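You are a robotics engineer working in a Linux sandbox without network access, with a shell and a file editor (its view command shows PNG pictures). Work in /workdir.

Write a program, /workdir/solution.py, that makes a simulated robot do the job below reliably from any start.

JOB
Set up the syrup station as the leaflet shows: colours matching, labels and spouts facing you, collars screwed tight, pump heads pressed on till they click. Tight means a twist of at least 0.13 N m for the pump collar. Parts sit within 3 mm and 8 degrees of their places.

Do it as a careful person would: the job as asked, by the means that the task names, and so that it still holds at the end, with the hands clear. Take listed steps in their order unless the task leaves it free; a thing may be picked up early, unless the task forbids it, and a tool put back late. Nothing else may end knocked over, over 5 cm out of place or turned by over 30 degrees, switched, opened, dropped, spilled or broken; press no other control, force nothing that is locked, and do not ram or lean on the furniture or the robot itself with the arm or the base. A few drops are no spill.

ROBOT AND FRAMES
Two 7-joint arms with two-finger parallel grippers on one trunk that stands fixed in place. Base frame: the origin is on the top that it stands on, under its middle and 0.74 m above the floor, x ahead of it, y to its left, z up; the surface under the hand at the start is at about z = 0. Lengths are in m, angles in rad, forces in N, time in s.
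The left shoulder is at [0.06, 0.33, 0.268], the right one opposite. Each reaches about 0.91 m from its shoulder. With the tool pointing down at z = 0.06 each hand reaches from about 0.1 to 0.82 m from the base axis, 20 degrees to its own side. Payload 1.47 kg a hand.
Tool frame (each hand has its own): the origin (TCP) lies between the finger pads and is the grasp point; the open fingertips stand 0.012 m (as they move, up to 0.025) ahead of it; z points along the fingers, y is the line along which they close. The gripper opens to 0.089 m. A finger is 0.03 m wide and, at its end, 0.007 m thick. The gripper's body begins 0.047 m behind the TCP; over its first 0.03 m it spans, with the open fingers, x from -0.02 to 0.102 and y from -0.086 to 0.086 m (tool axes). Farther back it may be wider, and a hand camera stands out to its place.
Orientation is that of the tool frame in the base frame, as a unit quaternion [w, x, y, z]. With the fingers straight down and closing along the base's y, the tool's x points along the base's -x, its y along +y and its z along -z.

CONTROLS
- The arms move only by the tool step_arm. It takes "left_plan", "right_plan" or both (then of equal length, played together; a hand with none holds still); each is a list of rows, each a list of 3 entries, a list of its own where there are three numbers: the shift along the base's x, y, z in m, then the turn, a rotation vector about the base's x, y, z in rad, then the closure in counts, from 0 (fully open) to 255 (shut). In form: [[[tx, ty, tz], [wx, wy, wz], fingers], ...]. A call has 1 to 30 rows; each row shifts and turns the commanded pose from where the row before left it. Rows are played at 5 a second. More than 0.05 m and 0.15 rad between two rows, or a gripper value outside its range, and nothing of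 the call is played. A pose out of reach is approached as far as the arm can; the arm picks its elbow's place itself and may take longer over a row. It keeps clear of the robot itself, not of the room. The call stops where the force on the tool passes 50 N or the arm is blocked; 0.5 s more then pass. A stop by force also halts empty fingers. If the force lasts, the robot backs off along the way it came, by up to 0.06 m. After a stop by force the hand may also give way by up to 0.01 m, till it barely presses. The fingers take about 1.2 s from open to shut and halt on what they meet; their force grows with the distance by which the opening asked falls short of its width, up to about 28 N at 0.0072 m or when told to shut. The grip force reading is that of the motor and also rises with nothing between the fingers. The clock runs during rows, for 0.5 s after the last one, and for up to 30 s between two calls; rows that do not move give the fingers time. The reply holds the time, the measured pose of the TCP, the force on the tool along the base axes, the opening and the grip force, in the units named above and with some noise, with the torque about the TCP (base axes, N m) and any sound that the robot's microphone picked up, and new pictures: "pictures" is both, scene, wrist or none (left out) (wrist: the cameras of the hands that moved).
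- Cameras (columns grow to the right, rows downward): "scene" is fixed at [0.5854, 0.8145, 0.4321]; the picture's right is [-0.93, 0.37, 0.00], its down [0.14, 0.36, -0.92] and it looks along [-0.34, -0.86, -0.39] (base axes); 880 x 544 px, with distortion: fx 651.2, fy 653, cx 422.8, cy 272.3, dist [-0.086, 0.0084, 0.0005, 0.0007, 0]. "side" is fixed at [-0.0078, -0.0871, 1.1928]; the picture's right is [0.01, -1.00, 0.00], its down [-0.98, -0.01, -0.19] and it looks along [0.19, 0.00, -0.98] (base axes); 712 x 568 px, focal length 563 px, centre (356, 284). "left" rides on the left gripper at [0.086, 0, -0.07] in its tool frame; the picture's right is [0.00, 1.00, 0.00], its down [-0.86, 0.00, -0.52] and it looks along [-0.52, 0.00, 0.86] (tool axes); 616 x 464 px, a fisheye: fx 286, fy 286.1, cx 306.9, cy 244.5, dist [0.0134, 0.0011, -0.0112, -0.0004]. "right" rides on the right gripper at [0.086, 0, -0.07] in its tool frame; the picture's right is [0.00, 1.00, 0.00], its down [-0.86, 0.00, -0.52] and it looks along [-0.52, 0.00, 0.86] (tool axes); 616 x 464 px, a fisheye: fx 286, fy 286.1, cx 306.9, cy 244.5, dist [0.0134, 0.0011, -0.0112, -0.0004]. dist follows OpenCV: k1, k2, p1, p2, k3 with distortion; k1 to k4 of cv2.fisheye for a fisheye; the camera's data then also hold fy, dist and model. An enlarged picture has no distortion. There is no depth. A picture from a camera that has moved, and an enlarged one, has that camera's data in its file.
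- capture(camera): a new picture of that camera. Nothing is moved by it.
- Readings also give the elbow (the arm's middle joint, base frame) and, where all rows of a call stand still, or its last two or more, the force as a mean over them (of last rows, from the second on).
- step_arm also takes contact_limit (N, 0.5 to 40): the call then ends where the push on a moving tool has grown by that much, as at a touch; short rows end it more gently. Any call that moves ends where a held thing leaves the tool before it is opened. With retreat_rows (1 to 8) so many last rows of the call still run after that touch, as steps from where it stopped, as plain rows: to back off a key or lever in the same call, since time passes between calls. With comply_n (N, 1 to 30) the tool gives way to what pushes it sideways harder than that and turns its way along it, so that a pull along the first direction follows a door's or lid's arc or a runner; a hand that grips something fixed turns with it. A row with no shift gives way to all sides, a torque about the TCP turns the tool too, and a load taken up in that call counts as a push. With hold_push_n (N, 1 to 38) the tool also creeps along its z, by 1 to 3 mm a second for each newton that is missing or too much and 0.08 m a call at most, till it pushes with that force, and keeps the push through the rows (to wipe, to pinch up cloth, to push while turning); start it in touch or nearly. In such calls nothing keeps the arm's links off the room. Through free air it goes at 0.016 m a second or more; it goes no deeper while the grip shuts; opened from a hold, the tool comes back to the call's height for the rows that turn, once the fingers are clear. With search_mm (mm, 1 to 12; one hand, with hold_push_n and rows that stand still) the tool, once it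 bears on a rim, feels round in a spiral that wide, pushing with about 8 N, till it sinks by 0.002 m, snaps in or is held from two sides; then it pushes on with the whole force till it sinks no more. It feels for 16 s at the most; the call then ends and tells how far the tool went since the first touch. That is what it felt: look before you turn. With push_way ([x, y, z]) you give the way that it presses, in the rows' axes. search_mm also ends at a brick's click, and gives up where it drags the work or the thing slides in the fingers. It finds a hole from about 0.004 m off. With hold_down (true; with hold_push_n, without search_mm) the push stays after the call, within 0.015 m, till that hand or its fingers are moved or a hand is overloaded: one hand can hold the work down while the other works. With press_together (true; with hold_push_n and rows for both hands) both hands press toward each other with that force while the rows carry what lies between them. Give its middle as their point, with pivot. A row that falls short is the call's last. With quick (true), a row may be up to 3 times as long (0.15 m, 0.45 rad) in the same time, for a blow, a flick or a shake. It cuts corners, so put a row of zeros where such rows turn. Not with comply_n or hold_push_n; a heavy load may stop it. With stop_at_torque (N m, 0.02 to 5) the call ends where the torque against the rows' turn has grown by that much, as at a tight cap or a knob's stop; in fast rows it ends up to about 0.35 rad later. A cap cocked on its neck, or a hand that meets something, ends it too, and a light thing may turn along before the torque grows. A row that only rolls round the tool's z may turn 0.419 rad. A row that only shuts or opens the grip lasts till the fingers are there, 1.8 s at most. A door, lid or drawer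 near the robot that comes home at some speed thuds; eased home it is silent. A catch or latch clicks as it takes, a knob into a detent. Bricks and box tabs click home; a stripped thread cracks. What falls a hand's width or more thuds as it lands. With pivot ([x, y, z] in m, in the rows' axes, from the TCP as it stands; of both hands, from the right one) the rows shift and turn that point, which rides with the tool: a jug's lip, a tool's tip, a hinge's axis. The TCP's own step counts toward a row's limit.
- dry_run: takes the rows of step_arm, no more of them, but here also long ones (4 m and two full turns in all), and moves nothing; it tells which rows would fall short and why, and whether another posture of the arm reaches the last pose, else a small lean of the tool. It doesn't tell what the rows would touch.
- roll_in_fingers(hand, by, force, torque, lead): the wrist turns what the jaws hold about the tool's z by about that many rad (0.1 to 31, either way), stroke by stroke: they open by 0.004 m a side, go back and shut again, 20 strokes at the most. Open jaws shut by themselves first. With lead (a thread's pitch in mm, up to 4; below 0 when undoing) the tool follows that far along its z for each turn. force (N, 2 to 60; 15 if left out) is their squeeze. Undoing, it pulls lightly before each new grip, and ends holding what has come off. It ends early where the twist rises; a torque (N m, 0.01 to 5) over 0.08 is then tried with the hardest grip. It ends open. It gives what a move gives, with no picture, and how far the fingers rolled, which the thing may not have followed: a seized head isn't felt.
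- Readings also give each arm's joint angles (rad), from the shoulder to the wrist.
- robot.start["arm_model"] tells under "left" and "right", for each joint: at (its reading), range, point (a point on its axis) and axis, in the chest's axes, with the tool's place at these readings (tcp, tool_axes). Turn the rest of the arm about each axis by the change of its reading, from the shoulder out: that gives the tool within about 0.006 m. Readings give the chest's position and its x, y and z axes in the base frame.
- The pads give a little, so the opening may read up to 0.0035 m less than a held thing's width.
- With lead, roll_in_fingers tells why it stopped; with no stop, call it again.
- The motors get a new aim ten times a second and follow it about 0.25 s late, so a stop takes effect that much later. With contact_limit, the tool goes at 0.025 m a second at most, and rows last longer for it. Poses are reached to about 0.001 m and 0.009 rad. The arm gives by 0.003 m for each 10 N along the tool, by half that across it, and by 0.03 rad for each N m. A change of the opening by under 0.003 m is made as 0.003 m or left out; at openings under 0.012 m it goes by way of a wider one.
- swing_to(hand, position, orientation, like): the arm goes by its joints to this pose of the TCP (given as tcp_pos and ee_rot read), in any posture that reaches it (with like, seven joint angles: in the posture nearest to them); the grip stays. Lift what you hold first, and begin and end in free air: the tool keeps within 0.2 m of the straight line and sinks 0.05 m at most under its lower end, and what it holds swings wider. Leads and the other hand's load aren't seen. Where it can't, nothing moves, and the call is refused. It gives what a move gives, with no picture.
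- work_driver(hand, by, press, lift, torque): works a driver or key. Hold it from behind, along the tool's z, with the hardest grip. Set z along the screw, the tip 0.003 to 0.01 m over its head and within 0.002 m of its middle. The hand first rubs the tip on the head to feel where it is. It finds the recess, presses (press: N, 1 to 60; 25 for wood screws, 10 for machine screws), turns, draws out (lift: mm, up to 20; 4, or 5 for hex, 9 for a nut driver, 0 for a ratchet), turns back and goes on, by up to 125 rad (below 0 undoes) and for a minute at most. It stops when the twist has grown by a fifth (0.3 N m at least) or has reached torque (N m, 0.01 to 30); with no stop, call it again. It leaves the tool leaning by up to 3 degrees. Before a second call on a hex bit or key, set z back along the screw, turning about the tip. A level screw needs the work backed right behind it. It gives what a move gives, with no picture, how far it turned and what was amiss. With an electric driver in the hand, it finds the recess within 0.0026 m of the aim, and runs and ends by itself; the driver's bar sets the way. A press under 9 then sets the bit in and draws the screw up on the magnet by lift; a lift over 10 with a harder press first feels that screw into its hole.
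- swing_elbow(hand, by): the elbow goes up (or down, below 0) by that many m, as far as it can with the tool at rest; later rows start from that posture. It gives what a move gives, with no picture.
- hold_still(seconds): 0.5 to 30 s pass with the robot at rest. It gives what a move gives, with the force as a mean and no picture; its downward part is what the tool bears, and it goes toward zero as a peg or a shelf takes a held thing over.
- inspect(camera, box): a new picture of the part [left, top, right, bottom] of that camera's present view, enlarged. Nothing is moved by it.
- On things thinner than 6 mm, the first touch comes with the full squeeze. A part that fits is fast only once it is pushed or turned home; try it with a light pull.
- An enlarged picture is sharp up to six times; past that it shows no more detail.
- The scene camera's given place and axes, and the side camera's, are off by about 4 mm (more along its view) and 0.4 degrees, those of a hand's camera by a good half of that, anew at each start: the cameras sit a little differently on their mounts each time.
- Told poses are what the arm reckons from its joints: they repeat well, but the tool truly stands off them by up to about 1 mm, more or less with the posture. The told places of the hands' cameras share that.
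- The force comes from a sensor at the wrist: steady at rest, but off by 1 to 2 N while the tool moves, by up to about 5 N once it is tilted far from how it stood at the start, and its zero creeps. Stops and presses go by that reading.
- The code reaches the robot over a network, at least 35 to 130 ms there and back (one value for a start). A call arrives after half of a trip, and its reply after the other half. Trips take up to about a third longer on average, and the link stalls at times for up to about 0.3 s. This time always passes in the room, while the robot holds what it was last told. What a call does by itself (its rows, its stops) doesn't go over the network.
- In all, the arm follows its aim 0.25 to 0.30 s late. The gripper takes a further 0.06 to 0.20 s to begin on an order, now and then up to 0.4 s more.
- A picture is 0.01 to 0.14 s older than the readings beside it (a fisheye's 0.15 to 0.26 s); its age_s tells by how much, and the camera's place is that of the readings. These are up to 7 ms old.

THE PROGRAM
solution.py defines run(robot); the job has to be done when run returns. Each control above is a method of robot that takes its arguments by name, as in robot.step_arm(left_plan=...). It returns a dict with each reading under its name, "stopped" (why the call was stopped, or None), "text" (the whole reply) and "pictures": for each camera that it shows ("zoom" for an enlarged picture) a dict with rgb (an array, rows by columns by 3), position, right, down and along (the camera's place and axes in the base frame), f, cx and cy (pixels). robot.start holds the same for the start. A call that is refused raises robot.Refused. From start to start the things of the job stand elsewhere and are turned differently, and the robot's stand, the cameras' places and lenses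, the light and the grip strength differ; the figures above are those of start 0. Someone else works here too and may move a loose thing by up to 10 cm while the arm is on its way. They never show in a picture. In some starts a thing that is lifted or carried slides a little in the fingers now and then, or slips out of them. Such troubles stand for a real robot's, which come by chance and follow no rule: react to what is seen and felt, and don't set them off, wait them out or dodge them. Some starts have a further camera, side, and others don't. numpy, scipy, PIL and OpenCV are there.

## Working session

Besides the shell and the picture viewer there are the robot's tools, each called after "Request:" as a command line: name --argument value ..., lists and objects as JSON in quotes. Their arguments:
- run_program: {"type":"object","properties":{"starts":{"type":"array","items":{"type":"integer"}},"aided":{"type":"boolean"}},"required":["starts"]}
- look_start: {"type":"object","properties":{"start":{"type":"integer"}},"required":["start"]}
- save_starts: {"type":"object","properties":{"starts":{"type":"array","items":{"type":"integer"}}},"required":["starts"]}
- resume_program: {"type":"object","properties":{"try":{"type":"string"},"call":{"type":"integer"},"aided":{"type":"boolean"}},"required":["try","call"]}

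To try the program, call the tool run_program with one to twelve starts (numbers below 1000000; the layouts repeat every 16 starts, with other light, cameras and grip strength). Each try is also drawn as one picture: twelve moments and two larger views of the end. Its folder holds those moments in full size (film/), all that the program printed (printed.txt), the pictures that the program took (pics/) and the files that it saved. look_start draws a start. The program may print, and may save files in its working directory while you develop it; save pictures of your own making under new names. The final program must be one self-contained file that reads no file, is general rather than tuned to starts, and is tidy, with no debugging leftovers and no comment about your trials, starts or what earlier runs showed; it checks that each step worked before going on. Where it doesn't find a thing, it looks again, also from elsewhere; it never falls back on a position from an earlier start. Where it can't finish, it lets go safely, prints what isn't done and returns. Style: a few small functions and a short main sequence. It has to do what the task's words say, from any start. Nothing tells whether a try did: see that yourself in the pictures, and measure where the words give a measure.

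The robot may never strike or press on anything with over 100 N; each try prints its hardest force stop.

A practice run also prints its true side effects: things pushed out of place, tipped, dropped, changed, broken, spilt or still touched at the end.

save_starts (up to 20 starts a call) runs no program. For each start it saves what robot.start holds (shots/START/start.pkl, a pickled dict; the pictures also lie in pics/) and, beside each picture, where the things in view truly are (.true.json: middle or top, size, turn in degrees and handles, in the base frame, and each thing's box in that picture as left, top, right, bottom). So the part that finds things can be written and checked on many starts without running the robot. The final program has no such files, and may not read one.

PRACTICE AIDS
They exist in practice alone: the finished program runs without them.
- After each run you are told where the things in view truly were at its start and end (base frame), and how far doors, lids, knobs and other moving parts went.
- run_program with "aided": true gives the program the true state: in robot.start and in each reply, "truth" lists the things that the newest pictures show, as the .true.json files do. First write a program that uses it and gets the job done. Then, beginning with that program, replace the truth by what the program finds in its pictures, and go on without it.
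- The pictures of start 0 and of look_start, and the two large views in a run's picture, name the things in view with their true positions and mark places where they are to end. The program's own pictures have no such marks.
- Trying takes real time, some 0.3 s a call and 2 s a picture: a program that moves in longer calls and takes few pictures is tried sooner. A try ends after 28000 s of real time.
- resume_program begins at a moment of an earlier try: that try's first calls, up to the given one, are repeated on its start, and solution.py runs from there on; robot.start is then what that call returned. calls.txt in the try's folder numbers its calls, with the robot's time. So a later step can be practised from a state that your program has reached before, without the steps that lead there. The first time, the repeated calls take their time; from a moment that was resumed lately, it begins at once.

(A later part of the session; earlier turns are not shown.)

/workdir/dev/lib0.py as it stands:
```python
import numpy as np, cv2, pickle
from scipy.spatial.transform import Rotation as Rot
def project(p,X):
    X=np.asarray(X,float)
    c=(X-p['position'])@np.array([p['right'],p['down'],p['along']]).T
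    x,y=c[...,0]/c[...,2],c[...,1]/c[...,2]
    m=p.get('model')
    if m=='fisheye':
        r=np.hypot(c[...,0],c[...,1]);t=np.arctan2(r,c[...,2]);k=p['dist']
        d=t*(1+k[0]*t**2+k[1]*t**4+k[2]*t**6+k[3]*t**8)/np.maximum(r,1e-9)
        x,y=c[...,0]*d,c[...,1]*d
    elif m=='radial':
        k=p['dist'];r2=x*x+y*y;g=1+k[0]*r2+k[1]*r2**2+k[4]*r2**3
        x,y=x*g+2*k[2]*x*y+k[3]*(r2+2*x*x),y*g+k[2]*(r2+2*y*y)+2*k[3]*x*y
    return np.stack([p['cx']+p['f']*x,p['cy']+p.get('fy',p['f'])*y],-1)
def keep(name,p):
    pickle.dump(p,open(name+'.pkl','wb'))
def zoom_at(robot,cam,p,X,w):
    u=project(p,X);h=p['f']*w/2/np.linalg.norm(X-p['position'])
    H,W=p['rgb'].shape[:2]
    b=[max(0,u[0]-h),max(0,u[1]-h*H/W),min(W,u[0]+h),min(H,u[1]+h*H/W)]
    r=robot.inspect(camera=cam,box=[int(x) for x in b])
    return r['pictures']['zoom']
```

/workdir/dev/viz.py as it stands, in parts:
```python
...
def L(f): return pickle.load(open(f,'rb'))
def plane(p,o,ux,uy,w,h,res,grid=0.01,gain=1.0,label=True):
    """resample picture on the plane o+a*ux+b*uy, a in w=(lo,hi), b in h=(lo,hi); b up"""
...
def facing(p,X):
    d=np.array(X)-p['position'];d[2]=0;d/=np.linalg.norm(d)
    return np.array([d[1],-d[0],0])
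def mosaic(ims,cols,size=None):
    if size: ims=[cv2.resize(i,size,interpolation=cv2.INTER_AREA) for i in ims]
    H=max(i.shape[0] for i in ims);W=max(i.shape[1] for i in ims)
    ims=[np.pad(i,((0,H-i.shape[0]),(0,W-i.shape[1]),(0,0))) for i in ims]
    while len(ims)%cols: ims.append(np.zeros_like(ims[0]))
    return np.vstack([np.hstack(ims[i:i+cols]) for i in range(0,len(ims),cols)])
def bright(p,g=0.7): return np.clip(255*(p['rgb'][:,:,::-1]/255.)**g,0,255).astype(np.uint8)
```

Request:
run_program --starts '[14]'

```text
start 14: the program ran to its end; ended at 22 s after 31 calls; force stops 0; side effects: none; picture: runs/006_start14/film.png
truly, at the start (base frame, m): drip pan middle [0.068, 0.554, 0.008], turned -113.0 degrees; drip grate middle [0.26, 0.564, 0.01], turned -88.0 degrees; small grenadine bottle middle [0.393, 0.516, 0.061], turned 130.0 degrees; syrup pump middle [0.323, 0.035, 0.076], turned -90.0 degrees; small mint bottle middle [0.455, 0.407, 0.061], turned 165.0 degrees; syrup pump middle [0.323, -0.04, 0.076], turned -90.0 degrees; small lemon bottle middle [0.527, 0.63, 0.061], turned 99.0 degrees; syrup pump middle [0.323, -0.115, 0.076], turned -90.0 degrees; pump collar middle [0.463, 0.233, 0.009], turned 97.0 degrees; pump head middle [0.198, -0.041, 0.024], turned 142.0 degrees; pump collar middle [0.108, 0.216, 0.009], turned 105.0 degrees; pump head middle [0.082, -0.072, 0.014], turned 36.0 degrees; pump collar middle [0.114, 0.108, 0.009], turned -128.0 degrees; pump head middle [0.442, 0.108, 0.014], turned 27.0 degrees; leaflet middle [0.611, 0.146, 0.133], turned -90.0 degrees; pump stand middle [0.258, -0.04, 0.05], turned -90.0 degrees
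truly, at the end (base frame, m): drip pan middle [0.068, 0.554, 0.008], turned -113.0 degrees; drip grate middle [0.26, 0.564, 0.01], turned -88.0 degrees; small grenadine bottle middle [0.393, 0.516, 0.061], turned 130.0 degrees; syrup pump middle [0.323, 0.035, 0.076], turned -90.0 degrees; small mint bottle middle [0.455, 0.407, 0.061], turned 165.0 degrees; syrup pump middle [0.323, -0.04, 0.076], turned -90.0 degrees; small lemon bottle middle [0.527, 0.63, 0.061], turned 99.0 degrees; syrup pump middle [0.323, -0.115, 0.076], turned -90.0 degrees; pump collar middle [0.463, 0.233, 0.009], turned 97.0 degrees; pump head middle [0.198, -0.041, 0.024], turned 142.0 degrees; pump collar middle [0.108, 0.216, 0.009], turned 105.0 degrees; pump head middle [0.082, -0.072, 0.014], turned 36.0 degrees; pump collar middle [0.114, 0.108, 0.009], turned -128.0 degrees; pump head middle [0.442, 0.108, 0.014], turned 27.0 degrees; pump stand middle [0.258, -0.04, 0.05], turned -90.0 degrees; leaflet middle [0.611, 0.146, 0.133], turned -90.0 degrees
go right [ 0.42 -0.1   0.3 ] err 0.8 mm 0.000 rad [ 0.428 -0.175  0.131  2.019  0.024  1.295 -2.59 ] [0.2 0.3 0.2]
go right [ 0.42 -0.13  0.3 ] err 6.8 mm 0.595 rad [ 3.    -1.831 -0.468  1.892 -1.511  2.691 -3.06 ] [-0.1  0.1  0. ]
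go right [ 0.42 -0.13  0.33] err 31.1 mm 0.595 rad [ 3.    -1.834 -0.469  1.894 -1.511  2.69  -3.058] [0.  0.1 0. ]
go right [ 0.46 -0.15  0.3 ] err 48.7 mm 0.545 rad [ 3.    -1.834 -0.469  1.894 -1.511  2.69  -3.058] [-0.2  0.1 -0.1]
jaws 0 0.0888 0.0
jaws 106 0.0521 0.0
jaws 175 0.0281 0.0
jaws 232 0.0079 0.1
[ 0.42   -0.1223  0.2999]
jaws 0 0.0888 0.1
go right [ 0.46 -0.15  0.22] err 93.5 mm 2.115 rad [ 3.    -1.834 -0.469  1.895 -1.511  2.69  -3.06 ] [-0.1  0.1  0.1]
[ 0.42   -0.1223  0.2998]
go right [ 0.42 -0.2   0.25] err 92.2 mm 1.055 rad [ 3.    -1.834 -0.469  1.895 -1.511  2.69  -3.06 ] [-0.1  0.3 -0.1]
go right [ 0.38 -0.16  0.16] err 150.2 mm 1.122 rad [ 3.    -1.834 -0.469  1.895 -1.511  2.69  -3.06 ] [-0.2  0.2  0.1]
go right [ 0.42 -0.05  0.25] err 65.7 mm 0.025 rad [ 3.011 -1.854 -0.511  1.909 -1.541  2.655 -3.058] [0.  0.3 0.3]
go right [0.442 0.08  0.06 ] err 285.3 mm 0.026 rad [ 3.06  -1.887 -0.48   1.908 -1.587  2.69  -3.06 ] [0.1 0.  0.1]
go right [0.463 0.21  0.06 ] err 377.2 mm 0.026 rad [ 2.993 -1.855 -0.557  1.913 -1.543  2.613 -3.061] [-0.1 -0.1  0.3]
go right [0.45 0.3  0.16] err 392.7 mm 0.292 rad [ 2.965 -1.829 -0.632  1.901 -1.529  2.524 -3.063] [-0.3  0.  -0.2]
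```

```bash
cd /workdir; cat > dev/lib1.py <<'E'
def quat(q): return Rot.from_quat(np.roll(q,-1))
def down(yaw,pitch=0.):
    """tool down; tool -x (the way the camera looks) along yaw; pitch>0 tilts the fingers forward"""
    return Rot.from_euler('z',yaw)*Rot.from_euler('y',np.pi-pitch)
class Arm:
    def __init__(s,robot,side,model=None):
        s.robot,s.side,s.grip=robot,side,0
        s.m={k:np.array(v) for k,v in (model or robot.start['arm_model'])[side].items()}
        s.chest=np.array(robot.start['chest position'])
        s.take(robot.start)
        if s.width<0.088: s.grip=int(np.clip(round(255*(1-(s.width-0.008)/0.0888)),0,255))
    def fk(s,q):
        q=np.atleast_2d(q);m=s.m;R=np.tile(np.eye(3),(len(q),1,1));t=np.tile(s.chest,(len(q),1));P=[];A=[]
        for i in range(7):
            P.append(R@m['point'][i]+t);A.append(R@m['axis'][i])
            R=R@Rot.from_rotvec(np.outer(q[:,i]-m['at'][i],m['axis'][i])).as_matrix();t=P[-1]-R@m['point'][i]
        return R@m['tcp']+t,Rot.from_matrix(R@m['tool_axes'].T),np.stack(P,1),np.stack(A,1)
    def ik(s,pos,rot,swivel=0.):
        pos=np.atleast_2d(pos);d=pos-s.m['point'][0]
        q=np.tile([0,0,0,1.9,0,1.2,0.],(len(pos),1));q[:,2]=swivel
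        q[:,0]=np.arctan2(d[:,1],d[:,0])*s.m['axis'][0,2]-swivel
        q[:,6]=((s.fk(q)[1].inv()*rot).as_rotvec()[:,2])*s.m['axis'][6]@s.m['tool_axes'][2] if False else ((s.fk(q)[1].inv()*rot).as_rotvec()[:,2])*(s.m['axis'][6]@s.m['tool_axes'][2])
        for _ in range(30):
            p,r,P,A=s.fk(q);e=np.c_[pos-p,0.3*(rot*r.inv()).as_rotvec()]
            J=np.concatenate([np.cross(A,p[:,None]-P),0.3*A],2);J[:,2]=0
            dq=(J@np.linalg.solve(J.transpose(0,2,1)@J+1e-4*np.eye(6),e[...,None]))[...,0]
            q+=dq/np.maximum(1,abs(dq).max(1,keepdims=True)/0.4)
        q[:,6]=(q[:,6]+np.pi)%(2*np.pi)-np.pi
        return q,np.linalg.norm(e,axis=1)
    def take(s,r):
        s.r=r;s.pos=np.array(r[s.side+'_tcp_pos']);s.rot=quat(r[s.side+'_ee_rot']);s.q=np.array(r[s.side+'_joint angles'])
        s.width=r[s.side+'_gripper_width'];s.force=np.array(r[s.side+'_contact_force']);return r
    def rows(s,pos,rot,step=0.045,turn=0.14,frm=None):
        p0,r0=frm or (s.pos,s.rot)
        d=np.array(pos)-p0;w=(rot*r0.inv()).as_rotvec()
        n=max(1,int(np.ceil(max(np.linalg.norm(d)/step,np.linalg.norm(w)/turn))))
        return [[(d/n).tolist(),(w/n).tolist(),s.grip]]*n
    def play(s,rows,**k):
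        for i in range(0,len(rows),30):
            r=s.take(s.robot.step_arm(**{s.side+'_plan':rows[i:i+30]},**k))
            if r['stopped']: break
        return r
    def say(s,what,pos,rot):
        print(what,s.side[0],np.round(s.pos,4),'err %.1f mm %.3f'%(np.linalg.norm(s.pos-pos)*1e3,(s.rot*rot.inv()).magnitude()),np.round(s.q,2).tolist() if what=='fly' else '','F',s.force,'w',s.width,short(s.r))
    def go(s,pos=None,rot=None,step=0.045,**k):
        pos=s.pos if pos is None else np.array(pos);rot=s.rot if rot is None else rot
        r=s.play(s.rows(pos,rot,step),**k);s.say('go',pos,rot);return r
    def fly(s,pos,rot,swivel=0.):
        q,e=s.ik(pos,rot,swivel);q=q[0]
        if e[0]>1e-3: print('no ik',e)
        n=int(np.abs(q-s.q).max()/0.1)+2
        P,R,_,_=s.fk(np.linspace(s.q,q,n+1)[1:]);rows=[];frm=(s.pos,s.rot)
        for p,r in zip(P,R): rows+=s.rows(p,r,frm=frm);frm=(p,r)
        r=s.play(rows);s.say('fly',pos,rot);print('   planned',np.round(q,2).tolist());return r
    def jaws(s,width,**k):
        s.grip=int(np.clip(round(255*(1-width/0.0888)),0,255))
        r=s.play([[[0,0,0],[0,0,0],s.grip]],**k);print('jaws',s.grip,s.width,r[s.side+'_grip_force'],short(r));return r
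    def shot(s): return s.robot.capture(camera=s.side)['pictures'][s.side]
def short(r): return ' | '.join(l for l in r['text'].split('\n') if not l.startswith(('left_','right_','chest','time','left joints','right joints')))
E
cat dev/lib0.py dev/lib1.py > solution.py; cat >> solution.py <<'E'
def run(robot):
    Lh,Rh=Arm(robot,'left'),Arm(robot,'right')
    sc=robot.start['pictures']['scene']
    Lh.fly([0.25,0.65,0.3],down(0))
    def sz(n,X,w): keep(n,zoom_at(robot,'scene',sc,np.array(X),w))
    Rh.fly([0.46,-0.15,0.3],down(2.09))
    for w in (0.0888,0.052,0.028,0.008):
        Rh.jaws(w);sz(f'front{int(w*1000)}',Rh.pos+[0,0,0.03],0.24)
    Rh.jaws(0.0888)
    Rh.fly([0.40,-0.05,0.2],down(2.09+1.57));sz('side',Rh.pos+[0,0,0.06],0.5)
    sz('mast',[0,0,0.15],0.6)
    Rh.fly([0.42,-0.17,0.25],down(2.6));Rh.go([0.38,-0.15,0.17],down(2.6,0.3))
    p=Rh.shot();keep('pump_f',p);keep('pump',zoom_at(robot,'right',p,np.array([0.323,-0.115,0.115]),0.07))
    Rh.go(Rh.pos+[0,0,0.08])
    Rh.fly([0.442,0.08,0.25],down(1.57));Rh.go([0.442,0.08,0.06],down(1.57))
    p=Rh.shot();keep('head',zoom_at(robot,'right',p,np.array([0.442,0.108,0.014]),0.1))
    Rh.go([0.463,0.21,0.06],down(1.57))
    p=Rh.shot();keep('collar',zoom_at(robot,'right',p,np.array([0.463,0.233,0.009]),0.06))
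    Rh.go([0.45,0.3,0.16],down(1.57,0.3))
    p=Rh.shot();keep('bottle',zoom_at(robot,'right',p,np.array([0.455,0.407,0.07]),0.16));keep('neck',zoom_at(robot,'right',p,np.array([0.455,0.407,0.11]),0.07))
    Rh.go(Rh.pos+[0,0,0.12])
    pos,rot=np.array([0.3,-0.2,0.3]),down(-2.)
    q,e=Rh.ik(pos,rot);t=Rh.r['time']
    r=Rh.take(robot.swing_to(hand='right',position=pos.tolist(),orientation=np.roll(rot.as_quat(),1).tolist(),like=q[0].tolist()));Rh.say('fly',pos,rot);print(q,r['time']-t)
E
```

```text
(no output)
```

Request:
run_program --starts '[14]'

```text
start 14: the program ran to its end; ended at 42 s after 33 calls; force stops 0; side effects: none; picture: runs/007_start14/film.png
truly, at the start (base frame, m): drip pan middle [0.068, 0.554, 0.008], turned -113.0 degrees; drip grate middle [0.26, 0.564, 0.01], turned -88.0 degrees; small grenadine bottle middle [0.393, 0.516, 0.061], turned 130.0 degrees; syrup pump middle [0.323, 0.035, 0.076], turned -90.0 degrees; small mint bottle middle [0.455, 0.407, 0.061], turned 165.0 degrees; syrup pump middle [0.323, -0.04, 0.076], turned -90.0 degrees; small lemon bottle middle [0.527, 0.63, 0.061], turned 99.0 degrees; syrup pump middle [0.323, -0.115, 0.076], turned -90.0 degrees; pump collar middle [0.463, 0.233, 0.009], turned 97.0 degrees; pump head middle [0.198, -0.041, 0.024], turned 142.0 degrees; pump collar middle [0.108, 0.216, 0.009], turned 105.0 degrees; pump head middle [0.082, -0.072, 0.014], turned 36.0 degrees; pump collar middle [0.114, 0.108, 0.009], turned -128.0 degrees; pump head middle [0.442, 0.108, 0.014], turned 27.0 degrees; leaflet middle [0.611, 0.146, 0.133], turned -90.0 degrees; pump stand middle [0.258, -0.04, 0.05], turned -90.0 degrees
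truly, at the end (base frame, m): drip pan middle [0.068, 0.554, 0.008], turned -113.0 degrees; drip grate middle [0.26, 0.564, 0.01], turned -88.0 degrees; small grenadine bottle middle [0.393, 0.516, 0.061], turned 130.0 degrees; syrup pump middle [0.323, 0.035, 0.076], turned -90.0 degrees; small mint bottle middle [0.455, 0.407, 0.061], turned 165.0 degrees; syrup pump middle [0.323, -0.04, 0.076], turned -90.0 degrees; small lemon bottle middle [0.527, 0.63, 0.061], turned 99.0 degrees; syrup pump middle [0.323, -0.115, 0.076], turned -90.0 degrees; pump collar middle [0.463, 0.233, 0.009], turned 97.0 degrees; pump head middle [0.198, -0.041, 0.024], turned 142.0 degrees; pump collar middle [0.108, 0.216, 0.009], turned 105.0 degrees; pump head middle [0.082, -0.072, 0.014], turned 36.0 degrees; pump collar middle [0.114, 0.108, 0.009], turned -128.0 degrees; pump head middle [0.442, 0.108, 0.014], turned 27.0 degrees; pump stand middle [0.258, -0.04, 0.05], turned -90.0 degrees
fly l [0.2509 0.6496 0.2998] err 1.0 mm 0.004 [-1.04, -0.36, 0.01, 2.19, 0.0, 1.31, 2.11] F [ 0.  -0.2  0.1] w 0.0888 
   planned [-1.04, -0.36, 0.0, 2.19, 0.0, 1.31, 2.11]
fly r [ 0.4596 -0.1501  0.2998] err 0.5 mm 0.004 [0.35, -0.14, 0.07, 1.98, 0.01, 1.3, 1.47] F [-0.2  0.2  0.2] w 0.0888 
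   planned [0.42, -0.14, 0.0, 1.98, -0.0, 1.29, 1.48]
jaws 0 0.0888 0.0 
jaws 106 0.0521 0.1 
jaws 175 0.0281 0.0 
jaws 232 0.0079 0.2 
jaws 0 0.0888 0.0 
fly r [ 0.3996 -0.0497  0.2008] err 0.9 mm 0.008 [0.52, -0.06, 0.16, 2.19, 0.02, 1.02, 0.16] F [ 0.  -0.1  0.3] w 0.0888 
   planned [0.69, -0.06, 0.0, 2.2, -0.0, 1.01, 0.17]
fly r [ 0.4206 -0.1697  0.2496] err 0.8 mm 0.006 [0.39, -0.27, 0.02, 2.26, 0.01, 1.15, 0.96] F [ 0.   0.1 -0.2] w 0.0888 
   planned [0.42, -0.27, 0.0, 2.25, -0.0, 1.15, 0.96]
go r [ 0.3799 -0.1502  0.1704] err 0.5 mm 0.006  F [ 0.5 -0.3  0.5] w 0.0888 
go r [ 0.3799 -0.151   0.2503] err 0.8 mm 0.002  F [ 0.  -0.1  0.2] w 0.0888 
fly r [0.442  0.0812 0.2496] err 1.3 mm 0.003 [0.67, 0.3, 0.18, 1.6, -0.05, 1.25, 2.43] F [-0.2  0.3  0.3] w 0.0888 
   planned [0.82, 0.29, 0.0, 1.6, -0.0, 1.24, 2.39]
go r [0.4426 0.0808 0.0611] err 1.5 mm 0.005  F [-0.1  0.5  0.6] w 0.0888 
go r [0.4628 0.2087 0.0586] err 1.9 mm 0.007  F [0.1 0.1 0. ] w 0.0888 
go r [0.4502 0.3006 0.1614] err 1.5 mm 0.005  F [-0.3 -0.2  0. ] w 0.0888 
go r [0.4496 0.3004 0.2798] err 1.7 mm 0.000  F [-0.7 -0.1  0.1] w 0.0888 
fly r [ 0.2998 -0.2004  0.3   ] err 0.4 mm 0.003 [0.5, -0.72, 0.0, 2.44, -0.0, 1.42, -0.64] F [0.2 0.3 0. ] w 0.0888 
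[[ 4.97412608e-01 -7.18657886e-01  0.00000000e+00  2.44484956e+00
  -1.68393925e-05  1.41533259e+00 -6.44213721e-01]] 4.399999999999999
```

```bash
cd /workdir/dev; python3 -c "
from viz import *
D='../runs/007_start14/'
ims=[]
X=np.array([0.4596,-0.1501,0.2998])
for n in ('front88','front52','front28'):
    p=L(D+n+'.pkl');ims.append(plane(p,X,[np.sin(2.09),-np.cos(2.09),0],[0,0,1],(-.1,.1),(-.035,.105),0.0003,gain=1.6))
p=L(D+'side.pkl');ims.append(plane(p,[0.3996,-0.0497,0.2008],[-np.cos(2.09+1.57),-np.sin(2.09+1.57),0],[0,0,1],(-.12,.18),(-.03,.18),0.00045,grid=.02,gain=1.6))
p=L(D+'mast.pkl');ims.append(plane(p,[0,0,0],facing(p,[0,0,0]),[0,0,1],(-.3,.3),(-.04,.38),0.0009,grid=.05,gain=1.6))
cv2.imwrite('t.png',mosaic(ims,3))"
```

```text
(no output)
```

View /workdir/dev/t.png

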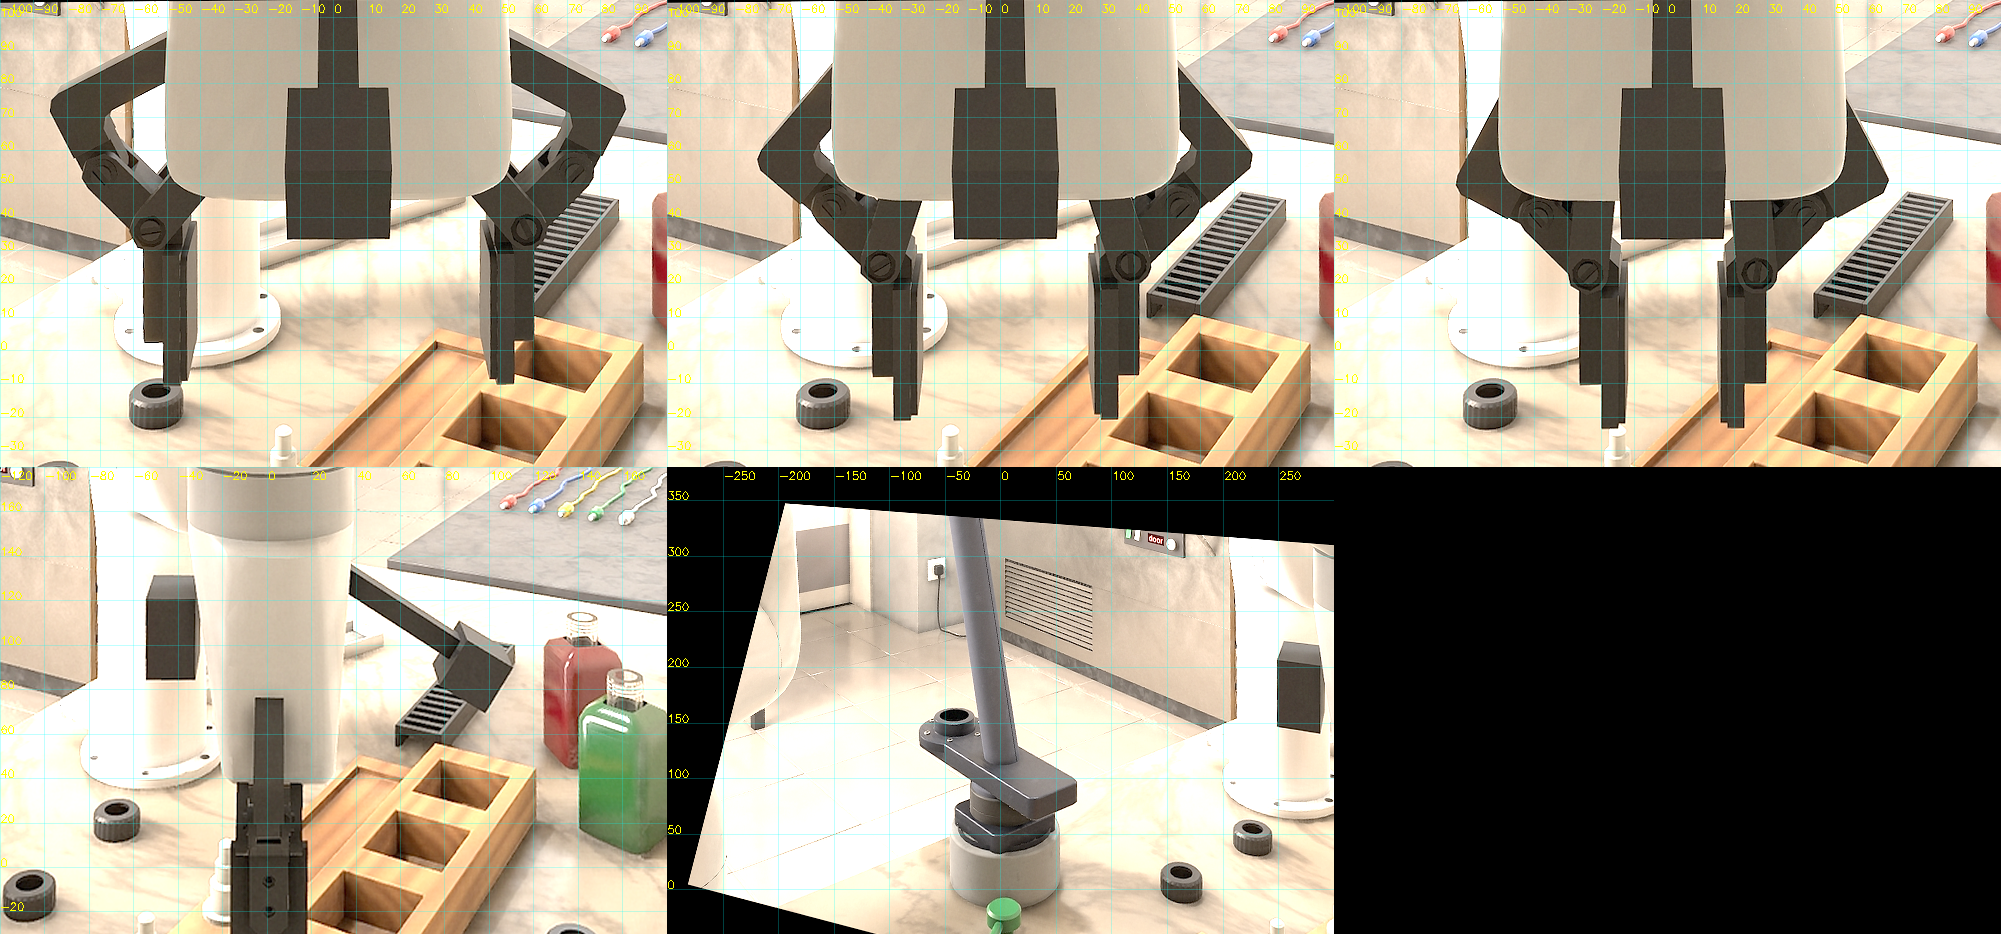

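```bash
cd /workdir
cd dev; python3 -c "
from viz import *
D='../runs/007_start14/'
ims=[]
for n,X,w,h,res in (('pump',[0.323,-0.115,0],.025,(.09,.15),.00012),('neck',[0.455,0.407,0],.035,(.07,.135),.00013),('bottle',[0.455,0.407,0],.06,(-.02,.135),.00031),('head',[0.442,0.108,0],.05,(-.03,.045),.00016)):
    p=L(D+n+'.pkl');ims.append(plane(p,X,facing(p,X),[0,0,1],(-w,w),h,res,gain=1.0))
ims.append(cv2.resize(bright(L(D+'collar.pkl')),(500,500)))
ims.append(cv2.resize(bright(L(D+'head.pkl')),(500,500)))
cv2.imwrite('t.png',mosaic(ims,3))"
```

```text
(no output)
```

View /workdir/dev/t.png

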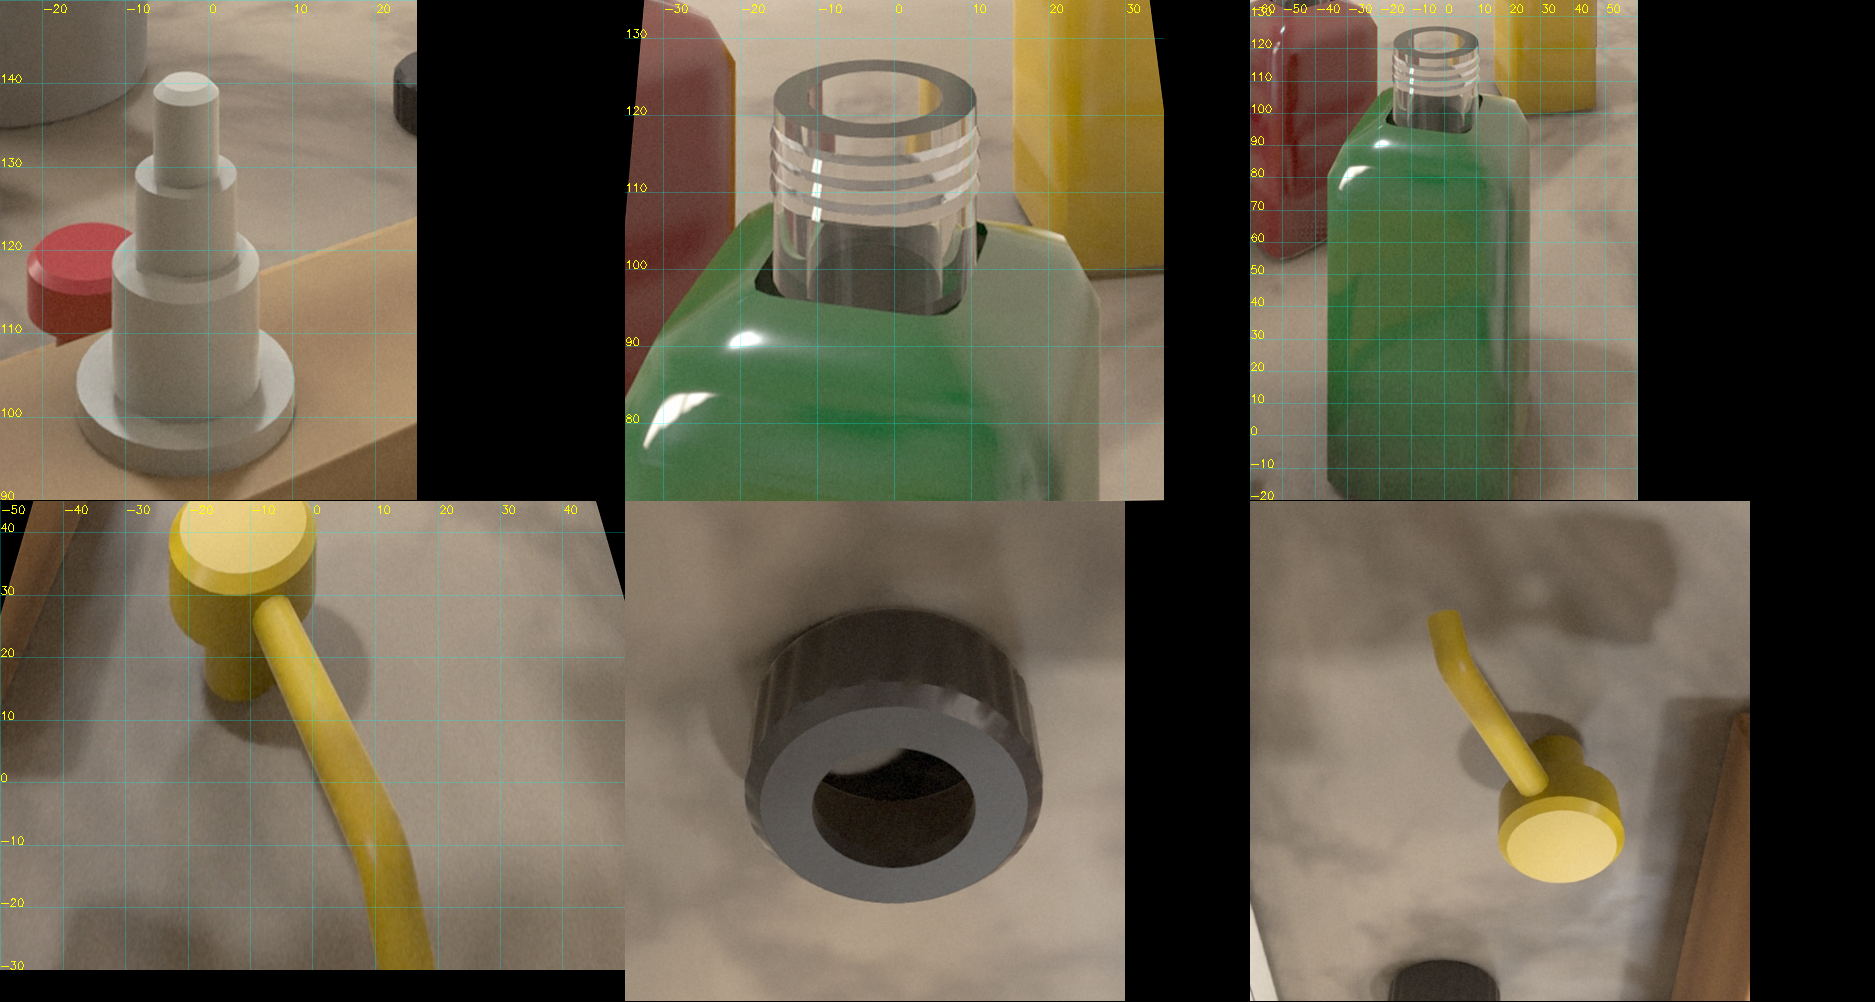

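```bash
cd /workdir
python3 - <<'E'
s=open('/workdir/dev/lib1.py').read()
s=s.replace("""        s.take(robot.start)
""","""        s.take(robot.start);s.aim=(s.pos,s.rot)
""")
s=s.replace("p0,r0=frm or (s.pos,s.rot)","p0,r0=frm or s.aim")
s=s.replace("""            if r['stopped']: break
        return r""","""            if r['stopped'] or 'out of reach' in r['text'] or 'hold_push_n' in k or 'comply_n' in k: s.aim=(s.pos,s.rot);break
            for d,w,_ in rows[i:i+30]: s.aim=(s.aim[0]+d,Rot.from_rotvec(w)*s.aim[1])
        return r""")
s=s.replace("pos=s.pos if pos is None else np.array(pos);rot=s.rot if rot is None else rot","pos=s.aim[0] if pos is None else np.array(pos);rot=s.aim[1] if rot is None else rot")
s=s.replace("rows=[];frm=(s.pos,s.rot)","rows=[];frm=s.aim")
s=s.replace(";print('   planned',np.round(q,2).tolist())","")
s+='''
def dirv(a): return np.array([np.cos(a),np.sin(a),0])
Z=np.array([0,0,1.])
def tell(r,*names):
    for t in r.get('truth',[]):
        if any(n in t['name'] for n in names): print('   T',t['name'],t['centre'],t['yaw'],t['tilt'],t['foot_top_z'],{k:v for k,v in t.items() if k not in ('name','centre','size','yaw','tilt','box','foot_top_z')})
def zoom_tool(a,name,off=(0,0,0.02),w=0.09):
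    p=a.shot();keep(name+'_f',p);keep(name,zoom_at(a.robot,a.side,p,a.pos+a.rot.apply(off),w))
'''
open('/workdir/dev/lib1.py','w').write(s)
E
cat dev/lib0.py dev/lib1.py > solution.py; cat >> solution.py <<'E'
def run(robot):
    A,B=Arm(robot,'left'),Arm(robot,'right')
    T={t['name']:t for t in robot.start['truth']}
    B.fly([0.35,-0.25,0.3],down(1.57))
    rack=np.array([0.312,0.25,0])
    # pan
    c=np.array(T['drip pan']['centre'])*[1,1,0];a=np.radians(T['drip pan']['yaw'])
    a+=np.pi  # look outward: camera inner
    g=c+0.0255*dirv(a+np.pi/2)
    A.fly(g+0.2*Z,down(a));A.jaws(0.02);A.go(g+0.07*Z);zoom_tool(A,'pan0',(0,0,.07),.25);A.go(g+0.0335*Z,contact_limit=5);A.jaws(0)
    A.go(g+0.2*Z);zoom_tool(A,'pan1',w=.2);tell(robot.capture(camera='scene'),'pan');print(robot.hold_still(seconds=1)['left_contact_force'])
    g=rack+[-0.043-0.0255,0,0]
    A.fly(g+0.2*Z,down(1.5708));A.go(g+0.06*Z);zoom_tool(A,'pan2',w=.2);tell(robot.capture(camera='scene'),'pan')
    A.go(g+0.035*Z,contact_limit=3);tell(robot.capture(camera='scene'),'pan');A.jaws(0.012);A.go(g+0.15*Z);tell(robot.capture(camera='scene'),'pan');zoom_tool(A,'pan3',(0,0,.13),.25)
    c=np.array(T['drip grate']['centre'])*[1,1,0];a=np.radians(T['drip grate']['yaw'])
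    A.go(g+0.2*Z);A.fly(c+0.2*Z,down(a));A.jaws(0.06);A.go(c+0.1*Z);zoom_tool(A,'grate0',(0,0,.08),.25)
    A.go(c+0.0365*Z,contact_limit=5);A.jaws(0.03);A.go(c+0.2*Z);print(robot.hold_still(seconds=1)['left_contact_force'])
    g=rack+[-0.043,0,0]
    A.fly(g+0.2*Z,down(-1.5708));A.go(g+0.075*Z);zoom_tool(A,'grate1',w=.2);A.go(g+0.04*Z,contact_limit=3);tell(robot.capture(camera='scene'),'grate');A.jaws(0.05);A.go(g+0.2*Z);tell(robot.capture(camera='scene'),'grate','pan')
    for n,v in (('grenadine',.088),('mint',0),('lemon',-.088)):
        t=T[f'small {n} bottle'];c=np.array(t['centre'])*[1,1,0];a=np.radians(t['yaw']-90)
        A.go(A.aim[0]*[1,1,0]+0.25*Z);A.fly(c+0.25*Z,down(a+np.pi/2));A.jaws(0.08);A.go(c+0.15*Z);A.go(c+0.087*Z,contact_limit=5);A.jaws(0.04);A.go(c+0.25*Z);print(robot.hold_still(seconds=1)['left_contact_force'])
        g=rack+[0.035,v,0]
        A.fly(g+0.25*Z,down(-np.pi/2));A.go(g+0.14*Z);zoom_tool(A,n,w=.2);tell(robot.capture(camera='scene'),n);A.go(g+0.085*Z,contact_limit=4);A.jaws(0.066);A.go(g+0.2*Z);tell(robot.capture(camera='scene'),n,'rack')
    A.jaws(0.0888);A.fly([0.3,0.65,0.3],down(-1.57))
E
```

```text
(no output)
```

Request:
run_program --starts '[14]' --aided true

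```text
start 14: the program ran to its end; ended at 176 s after 104 calls; force stops 1, the hardest at 63 N; side effects: none; picture: runs/008_start14/film.png
truly, at the start (base frame, m): drip pan middle [0.068, 0.554, 0.008], turned -113.0 degrees; drip grate middle [0.26, 0.564, 0.01], turned -88.0 degrees; small grenadine bottle middle [0.393, 0.516, 0.061], turned 130.0 degrees; syrup pump middle [0.323, 0.035, 0.076], turned -90.0 degrees; small mint bottle middle [0.455, 0.407, 0.061], turned 165.0 degrees; syrup pump middle [0.323, -0.04, 0.076], turned -90.0 degrees; small lemon bottle middle [0.527, 0.63, 0.061], turned 99.0 degrees; syrup pump middle [0.323, -0.115, 0.076], turned -90.0 degrees; pump collar middle [0.463, 0.233, 0.009], turned 97.0 degrees; pump head middle [0.198, -0.041, 0.024], turned 142.0 degrees; pump collar middle [0.108, 0.216, 0.009], turned 105.0 degrees; pump head middle [0.082, -0.072, 0.014], turned 36.0 degrees; pump collar middle [0.114, 0.108, 0.009], turned -128.0 degrees; pump head middle [0.442, 0.108, 0.014], turned 27.0 degrees; leaflet middle [0.611, 0.146, 0.133], turned -90.0 degrees; pump stand middle [0.258, -0.04, 0.05], turned -90.0 degrees
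truly, at the end (base frame, m): drip pan middle [0.268, 0.25, 0.018], turned -90.0 degrees; drip grate middle [0.268, 0.25, 0.024], turned -90.0 degrees; small grenadine bottle middle [0.348, 0.338, 0.071], turned -90.0 degrees; syrup pump middle [0.323, 0.035, 0.076], turned -90.0 degrees; small mint bottle middle [0.347, 0.251, 0.071], turned -90.0 degrees; syrup pump middle [0.323, -0.04, 0.076], turned -90.0 degrees; small lemon bottle middle [0.348, 0.161, 0.071], turned -90.0 degrees; syrup pump middle [0.323, -0.115, 0.076], turned -90.0 degrees; pump collar middle [0.463, 0.233, 0.009], turned 97.0 degrees; pump head middle [0.198, -0.041, 0.024], turned 142.0 degrees; pump collar middle [0.108, 0.216, 0.009], turned 105.0 degrees; pump head middle [0.082, -0.072, 0.014], turned 36.0 degrees; pump collar middle [0.114, 0.108, 0.009], turned -128.0 degrees; pump head middle [0.442, 0.108, 0.014], turned 27.0 degrees; pump stand middle [0.258, -0.04, 0.05], turned -90.0 degrees
N
   T small mint bottle [0.347, 0.251, 0.114] -90.0 0 [0.053, 0.175] {}
go l [0.347  0.2505 0.0971] err 12.1 mm 0.005  F [-0.3  0.  -4.5] w 0.0559 stops so far: 1, the hardest at 63 N | stopped in row 2 (left hand): the force on the tool changed by as much as was asked; the commanded pose now lies on the row's line, as far along as the tool got
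jaws 65 0.0667 0.0 stops so far: 1, the hardest at 63 N
go l [0.347  0.25   0.2004] err 0.4 mm 0.002  F [-0.2  0.2  0.3] w 0.0667 stops so far: 1, the hardest at 63 N
   T small mint bottle [0.347, 0.251, 0.071] -90.0 0 [0.01, 0.132] {}
   T syrup rack [0.312, 0.25, 0.021] -90.0 0 [0.0, 0.042] {}
go l [0.3471 0.2498 0.25  ] err 0.2 mm 0.002  F [-0.1  0.1  0.4] w 0.0667 stops so far: 1, the hardest at 63 N
fly l [0.528  0.6295 0.2497] err 1.2 mm 0.003 [-0.11, 0.32, -0.54, 1.62, 0.17, 1.25, -2.1] F [-0.4  0.2 -0.1] w 0.0667 stops so far: 1, the hardest at 63 N
jaws 25 0.0804 0.1 stops so far: 1, the hardest at 63 N
go l [0.5273 0.6308 0.1499] err 0.9 mm 0.003  F [-0.4  0.3  0.3] w 0.0809 stops so far: 1, the hardest at 63 N
go l [0.5275 0.6296 0.0868] err 0.7 mm 0.002  F [-0.3  0.1  0.4] w 0.0804 stops so far: 1, the hardest at 63 N
jaws 140 0.0559 27.8 stops so far: 1, the hardest at 63 N
go l [0.5274 0.6295 0.2499] err 0.6 mm 0.002  F [-0.3 -0.1 -4.3] w 0.0559 stops so far: 1, the hardest at 63 N
[-0.4, 0.2, -4.6]
fly l [0.3468 0.1623 0.2505] err 0.6 mm 0.005 [0.34, -0.49, 0.16, 2.43, 0.08, 1.2, 2.03] F [-0.3  0.  -4.5] w 0.0559 stops so far: 1, the hardest at 63 N
go l [0.3476 0.1621 0.1405] err 0.8 mm 0.002  F [-0.5  0.4 -4.9] w 0.0559 stops so far: 1, the hardest at 63 N
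   T small lemon bottle [0.347, 0.161, 0.115] -90.0 0 [0.054, 0.176] {}
go l [0.3474 0.1619 0.0969] err 11.9 mm 0.005  F [-0.3  0.1 -4.6] w 0.0559 stops so far: 1, the hardest at 63 N | stopped in row 2 (left hand): the force on the tool changed by as much as was asked; the commanded pose now lies on the row's line, as far along as the tool got
jaws 65 0.0667 0.0 stops so far: 1, the hardest at 63 N
go l [0.3469 0.1623 0.1996] err 0.5 mm 0.002  F [-0.5  0.2 -0.3] w 0.0665 stops so far: 1, the hardest at 63 N
   T small lemon bottle [0.348, 0.161, 0.071] -90.0 0 [0.01, 0.132] {}
   T syrup rack [0.312, 0.25, 0.021] -90.0 0 [0.0, 0.042] {}
jaws 0 0.0888 0.0 stops so far: 1, the hardest at 63 N
fly l [0.2997 0.6499 0.3001] err 0.3 mm 0.007 [-0.18, -0.34, -0.64, 2.1, -0.2, 1.33, 0.83] F [-0.3  0.1  0. ] w 0.0888 stops so far: 1, the hardest at 63 N
```

```bash
cd /workdir; cut -c1-260 runs/008_start14/printed.txt | head -60
```

```text
fly r [ 0.3501 -0.2498  0.3004] err 0.5 mm 0.002 [-0.07, -0.64, 0.25, 2.38, 0.15, 1.39, 1.68] F [0.  0.4 0.1] w 0.0888 
fly l [0.0444 0.5635 0.2001] err 0.5 mm 0.002 [-1.51, -0.88, -0.11, 2.81, -0.09, 1.21, 2.76] F [ 0.  -0.1  0.3] w 0.0888 
jaws 198 0.0197 0.1 
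go l [0.0446 0.5632 0.0706] err 1.0 mm 0.002  F [-0.1  0.4  0.4] w 0.0197 
go l [0.0445 0.564  0.034 ] err 0.5 mm 0.002  F [-0.3  0.   0.1] w 0.0197 
jaws 255 0.0029 25.1 
go l [0.0444 0.5637 0.2002] err 0.4 mm 0.003  F [-0.3  0.1 -0.9] w 0.0029 
   T drip pan [0.067, 0.554, 0.175] -113.0 0 [0.166, 0.183] {}
[-0.3, 0.1, -0.9]
fly l [0.2436 0.25   0.2004] err 0.4 mm 0.002 [0.79, -1.09, -0.31, 2.86, -0.28, 1.36, -0.86] F [-0.2  0.1 -0.8] w 0.0029 
go l [0.2437 0.2501 0.0602] err 0.3 mm 0.004  F [-0.3  0.1 -1. ] w 0.0029 
   T drip pan [0.268, 0.25, 0.034] -90.0 1 [0.026, 0.043] {}
go l [0.2438 0.2502 0.0497] err 14.7 mm 0.000  F [-0.1  0.  -0.9] w 0.0031 stopped in row 1 (left hand): the force on the tool changed by as much as was asked; the commanded pose now lies on the row's line, as far along as the tool got
   T drip pan [0.268, 0.25, 0.024] -90.0 1 [0.015, 0.033] {}
jaws 221 0.012 0.2 
go l [0.2428 0.2494 0.1491] err 1.3 mm 0.003  F [ 0.  -0.1  0. ] w 0.012 
   T drip pan [0.268, 0.25, 0.018] -90.0 0 [0.01, 0.026] {}
go l [0.2427 0.2498 0.2003] err 0.9 mm 0.003  F [-0.3 -0.3  0.3] w 0.012 
fly l [0.2595 0.5639 0.1995] err 0.7 mm 0.005 [-0.36, -0.6, -0.46, 2.62, -0.28, 1.09, 0.98] F [-0.2  0.1  0.1] w 0.012 
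jaws 83 0.0595 0.0 
go l [0.2597 0.5639 0.1   ] err 0.3 mm 0.006  F [ 0.  -0.2 -0.3] w 0.0595 
go l [0.2594 0.5638 0.0366] err 0.6 mm 0.005  F [0.  0.2 0.1] w 0.0595 
jaws 169 0.0439 27.7 
go l [0.2596 0.563  0.2001] err 1.1 mm 0.005  F [-0.3  0.1 -0.3] w 0.0439 
[-0.3, 0.0, -0.6]
fly l [0.2684 0.2496 0.2005] err 0.9 mm 0.006 [0.11, -0.94, 0.22, 2.82, 0.19, 1.25, 1.75] F [-0.3  0.  -0.5] w 0.0439 
go l [0.268  0.25   0.0749] err 1.0 mm 0.003  F [-0.2 -0.4 -0.5] w 0.0439 
go l [0.2686 0.2497 0.0582] err 18.2 mm 0.006  F [-0.7 -0.1 -0.6] w 0.0439 stops so far: 1, the hardest at 63 N | stopped in row 1 (left hand): the force on the tool passed its limit at 63 N (the readings are from after the stop); the commanded pose is now the
   T drip grate [0.268, 0.25, 0.032] -90.0 0 [0.021, 0.042] {}
jaws 111 0.0499 0.0 stops so far: 1, the hardest at 63 N
go l [0.269  0.25   0.2002] err 0.2 mm 0.005  F [ 0.  -0.1  0.2] w 0.0499 stops so far: 1, the hardest at 63 N
   T drip pan [0.268, 0.25, 0.018] -90.0 0 [0.01, 0.026] {}
   T drip grate [0.268, 0.25, 0.024] -90.0 0 [0.014, 0.034] {}
go l [0.2686 0.2497 0.2509] err 1.0 mm 0.004  F [-0.3 -0.2  0.2] w 0.0499 stops so far: 1, the hardest at 63 N
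fly l [0.3932 0.5157 0.2502] err 0.4 mm 0.007 [0.52, -0.52, -0.88, 2.27, -0.41, 1.25, -1.02] F [-0.4 -0.2  0. ] w 0.0499 stops so far: 1, the hardest at 63 N
jaws 25 0.0799 0.1 stops so far: 1, the hardest at 63 N
go l [0.3928 0.5162 0.151 ] err 1.0 mm 0.006  F [-0.3 -0.3  0.3] w 0.0799 stops so far: 1, the hardest at 63 N
go l [0.3925 0.5161 0.0874] err 0.6 mm 0.004  F [-0.2 -0.2  0.3] w 0.0799 stops so far: 1, the hardest at 63 N
jaws 140 0.0559 28.1 stops so far: 1, the hardest at 63 N
go l [0.3928 0.5159 0.251 ] err 1.0 mm 0.002  F [-0.3  0.  -5. ] w 0.0559 stops so far: 1, the hardest at 63 N
[-0.2, 0.0, -4.9]
fly l [0.3475 0.3377 0.2509] err 1.1 mm 0.002 [0.01, -0.66, -0.04, 2.55, -0.02, 1.25, 1.57] F [-0.3  0.1 -4.8] w 0.0559 stops so far: 1, the hardest at 63 N
go l [0.3475 0.3377 0.1402] err 0.6 mm 0.005  F [-0.7  0.1 -4.5] w 0.0559 stops so far: 1, the hardest at 63 N
   T small grenadine bottle [0.347, 0.338, 0.114] -90.0 0 [0.053, 0.175] {}
go l [0.3471 0.3373 0.0974] err 12.4 mm 0.004  F [-0.3  0.2 -4.7] w 0.0559 stops so far: 1, the hardest at 63 N | stopped in row 2 (left hand): the force on the tool changed by as much as was asked; the commanded pose now lies on the row's line, as far along a
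jaws 65 0.0667 0.0 stops so far: 1, the hardest at 63 N
go l [0.3472 0.3387 0.2001] err 0.7 mm 0.004  F [0.  0.1 0.2] w 0.0667 stops so far: 1, the hardest at 63 N
   T small grenadine bottle [0.348, 0.338, 0.071] -90.0 0 [0.01, 0.132] {}
   T syrup rack [0.312, 0.25, 0.021] -90.0 0 [0.0, 0.042] {}
go l [0.3467 0.3378 0.2498] err 0.4 mm 0.004  F [-0.2 -0.1  0.3] w 0.0667 stops so far: 1, the hardest at 63 N
fly l [0.4556 0.4074 0.2497] err 0.8 mm 0.003 [0.31, -0.27, -0.46, 2.22, -0.13, 1.16, -0.35] F [-0.2  0.2  0.4] w 0.0665 stops so far: 1, the hardest at 63 N
jaws 25 0.0804 0.2 stops so far: 1, the hardest at 63 N
go l [0.455  0.4078 0.1494] err 1.0 mm 0.002  F [-0.3 -0.1  0.3] w 0.0809 stops so far: 1, the hardest at 63 N
go l [0.4549 0.4076 0.0869] err 0.6 mm 0.003  F [-0.5  0.2  0.1] w 0.0809 stops so far: 1, the hardest at 63 N
jaws 140 0.0559 27.8 stops so far: 1, the hardest at 63 N
go l [0.4551 0.4076 0.2501] err 0.6 mm 0.002  F [-0.3 -0.2 -4.6] w 0.0559 stops so far: 1, the hardest at 63 N
[-0.4, -0.1, -4.8]
fly l [0.3471 0.2503 0.2497] err 0.4 mm 0.009 [0.13, -0.62, 0.12, 2.52, 0.07, 1.24, 1.77] F [-0.1  0.  -4.4] w 0.0559 stops so far: 1, the hardest at 63 N
go l [0.347  0.2506 0.1399] err 0.6 mm 0.003  F [-0.5  0.1 -4.1] w 0.0559 stops so far: 1, the hardest at 63 N
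   T small mint bottle [0.347, 0.251, 0.114] -90.0 0 [0.053, 0.175] {}
```

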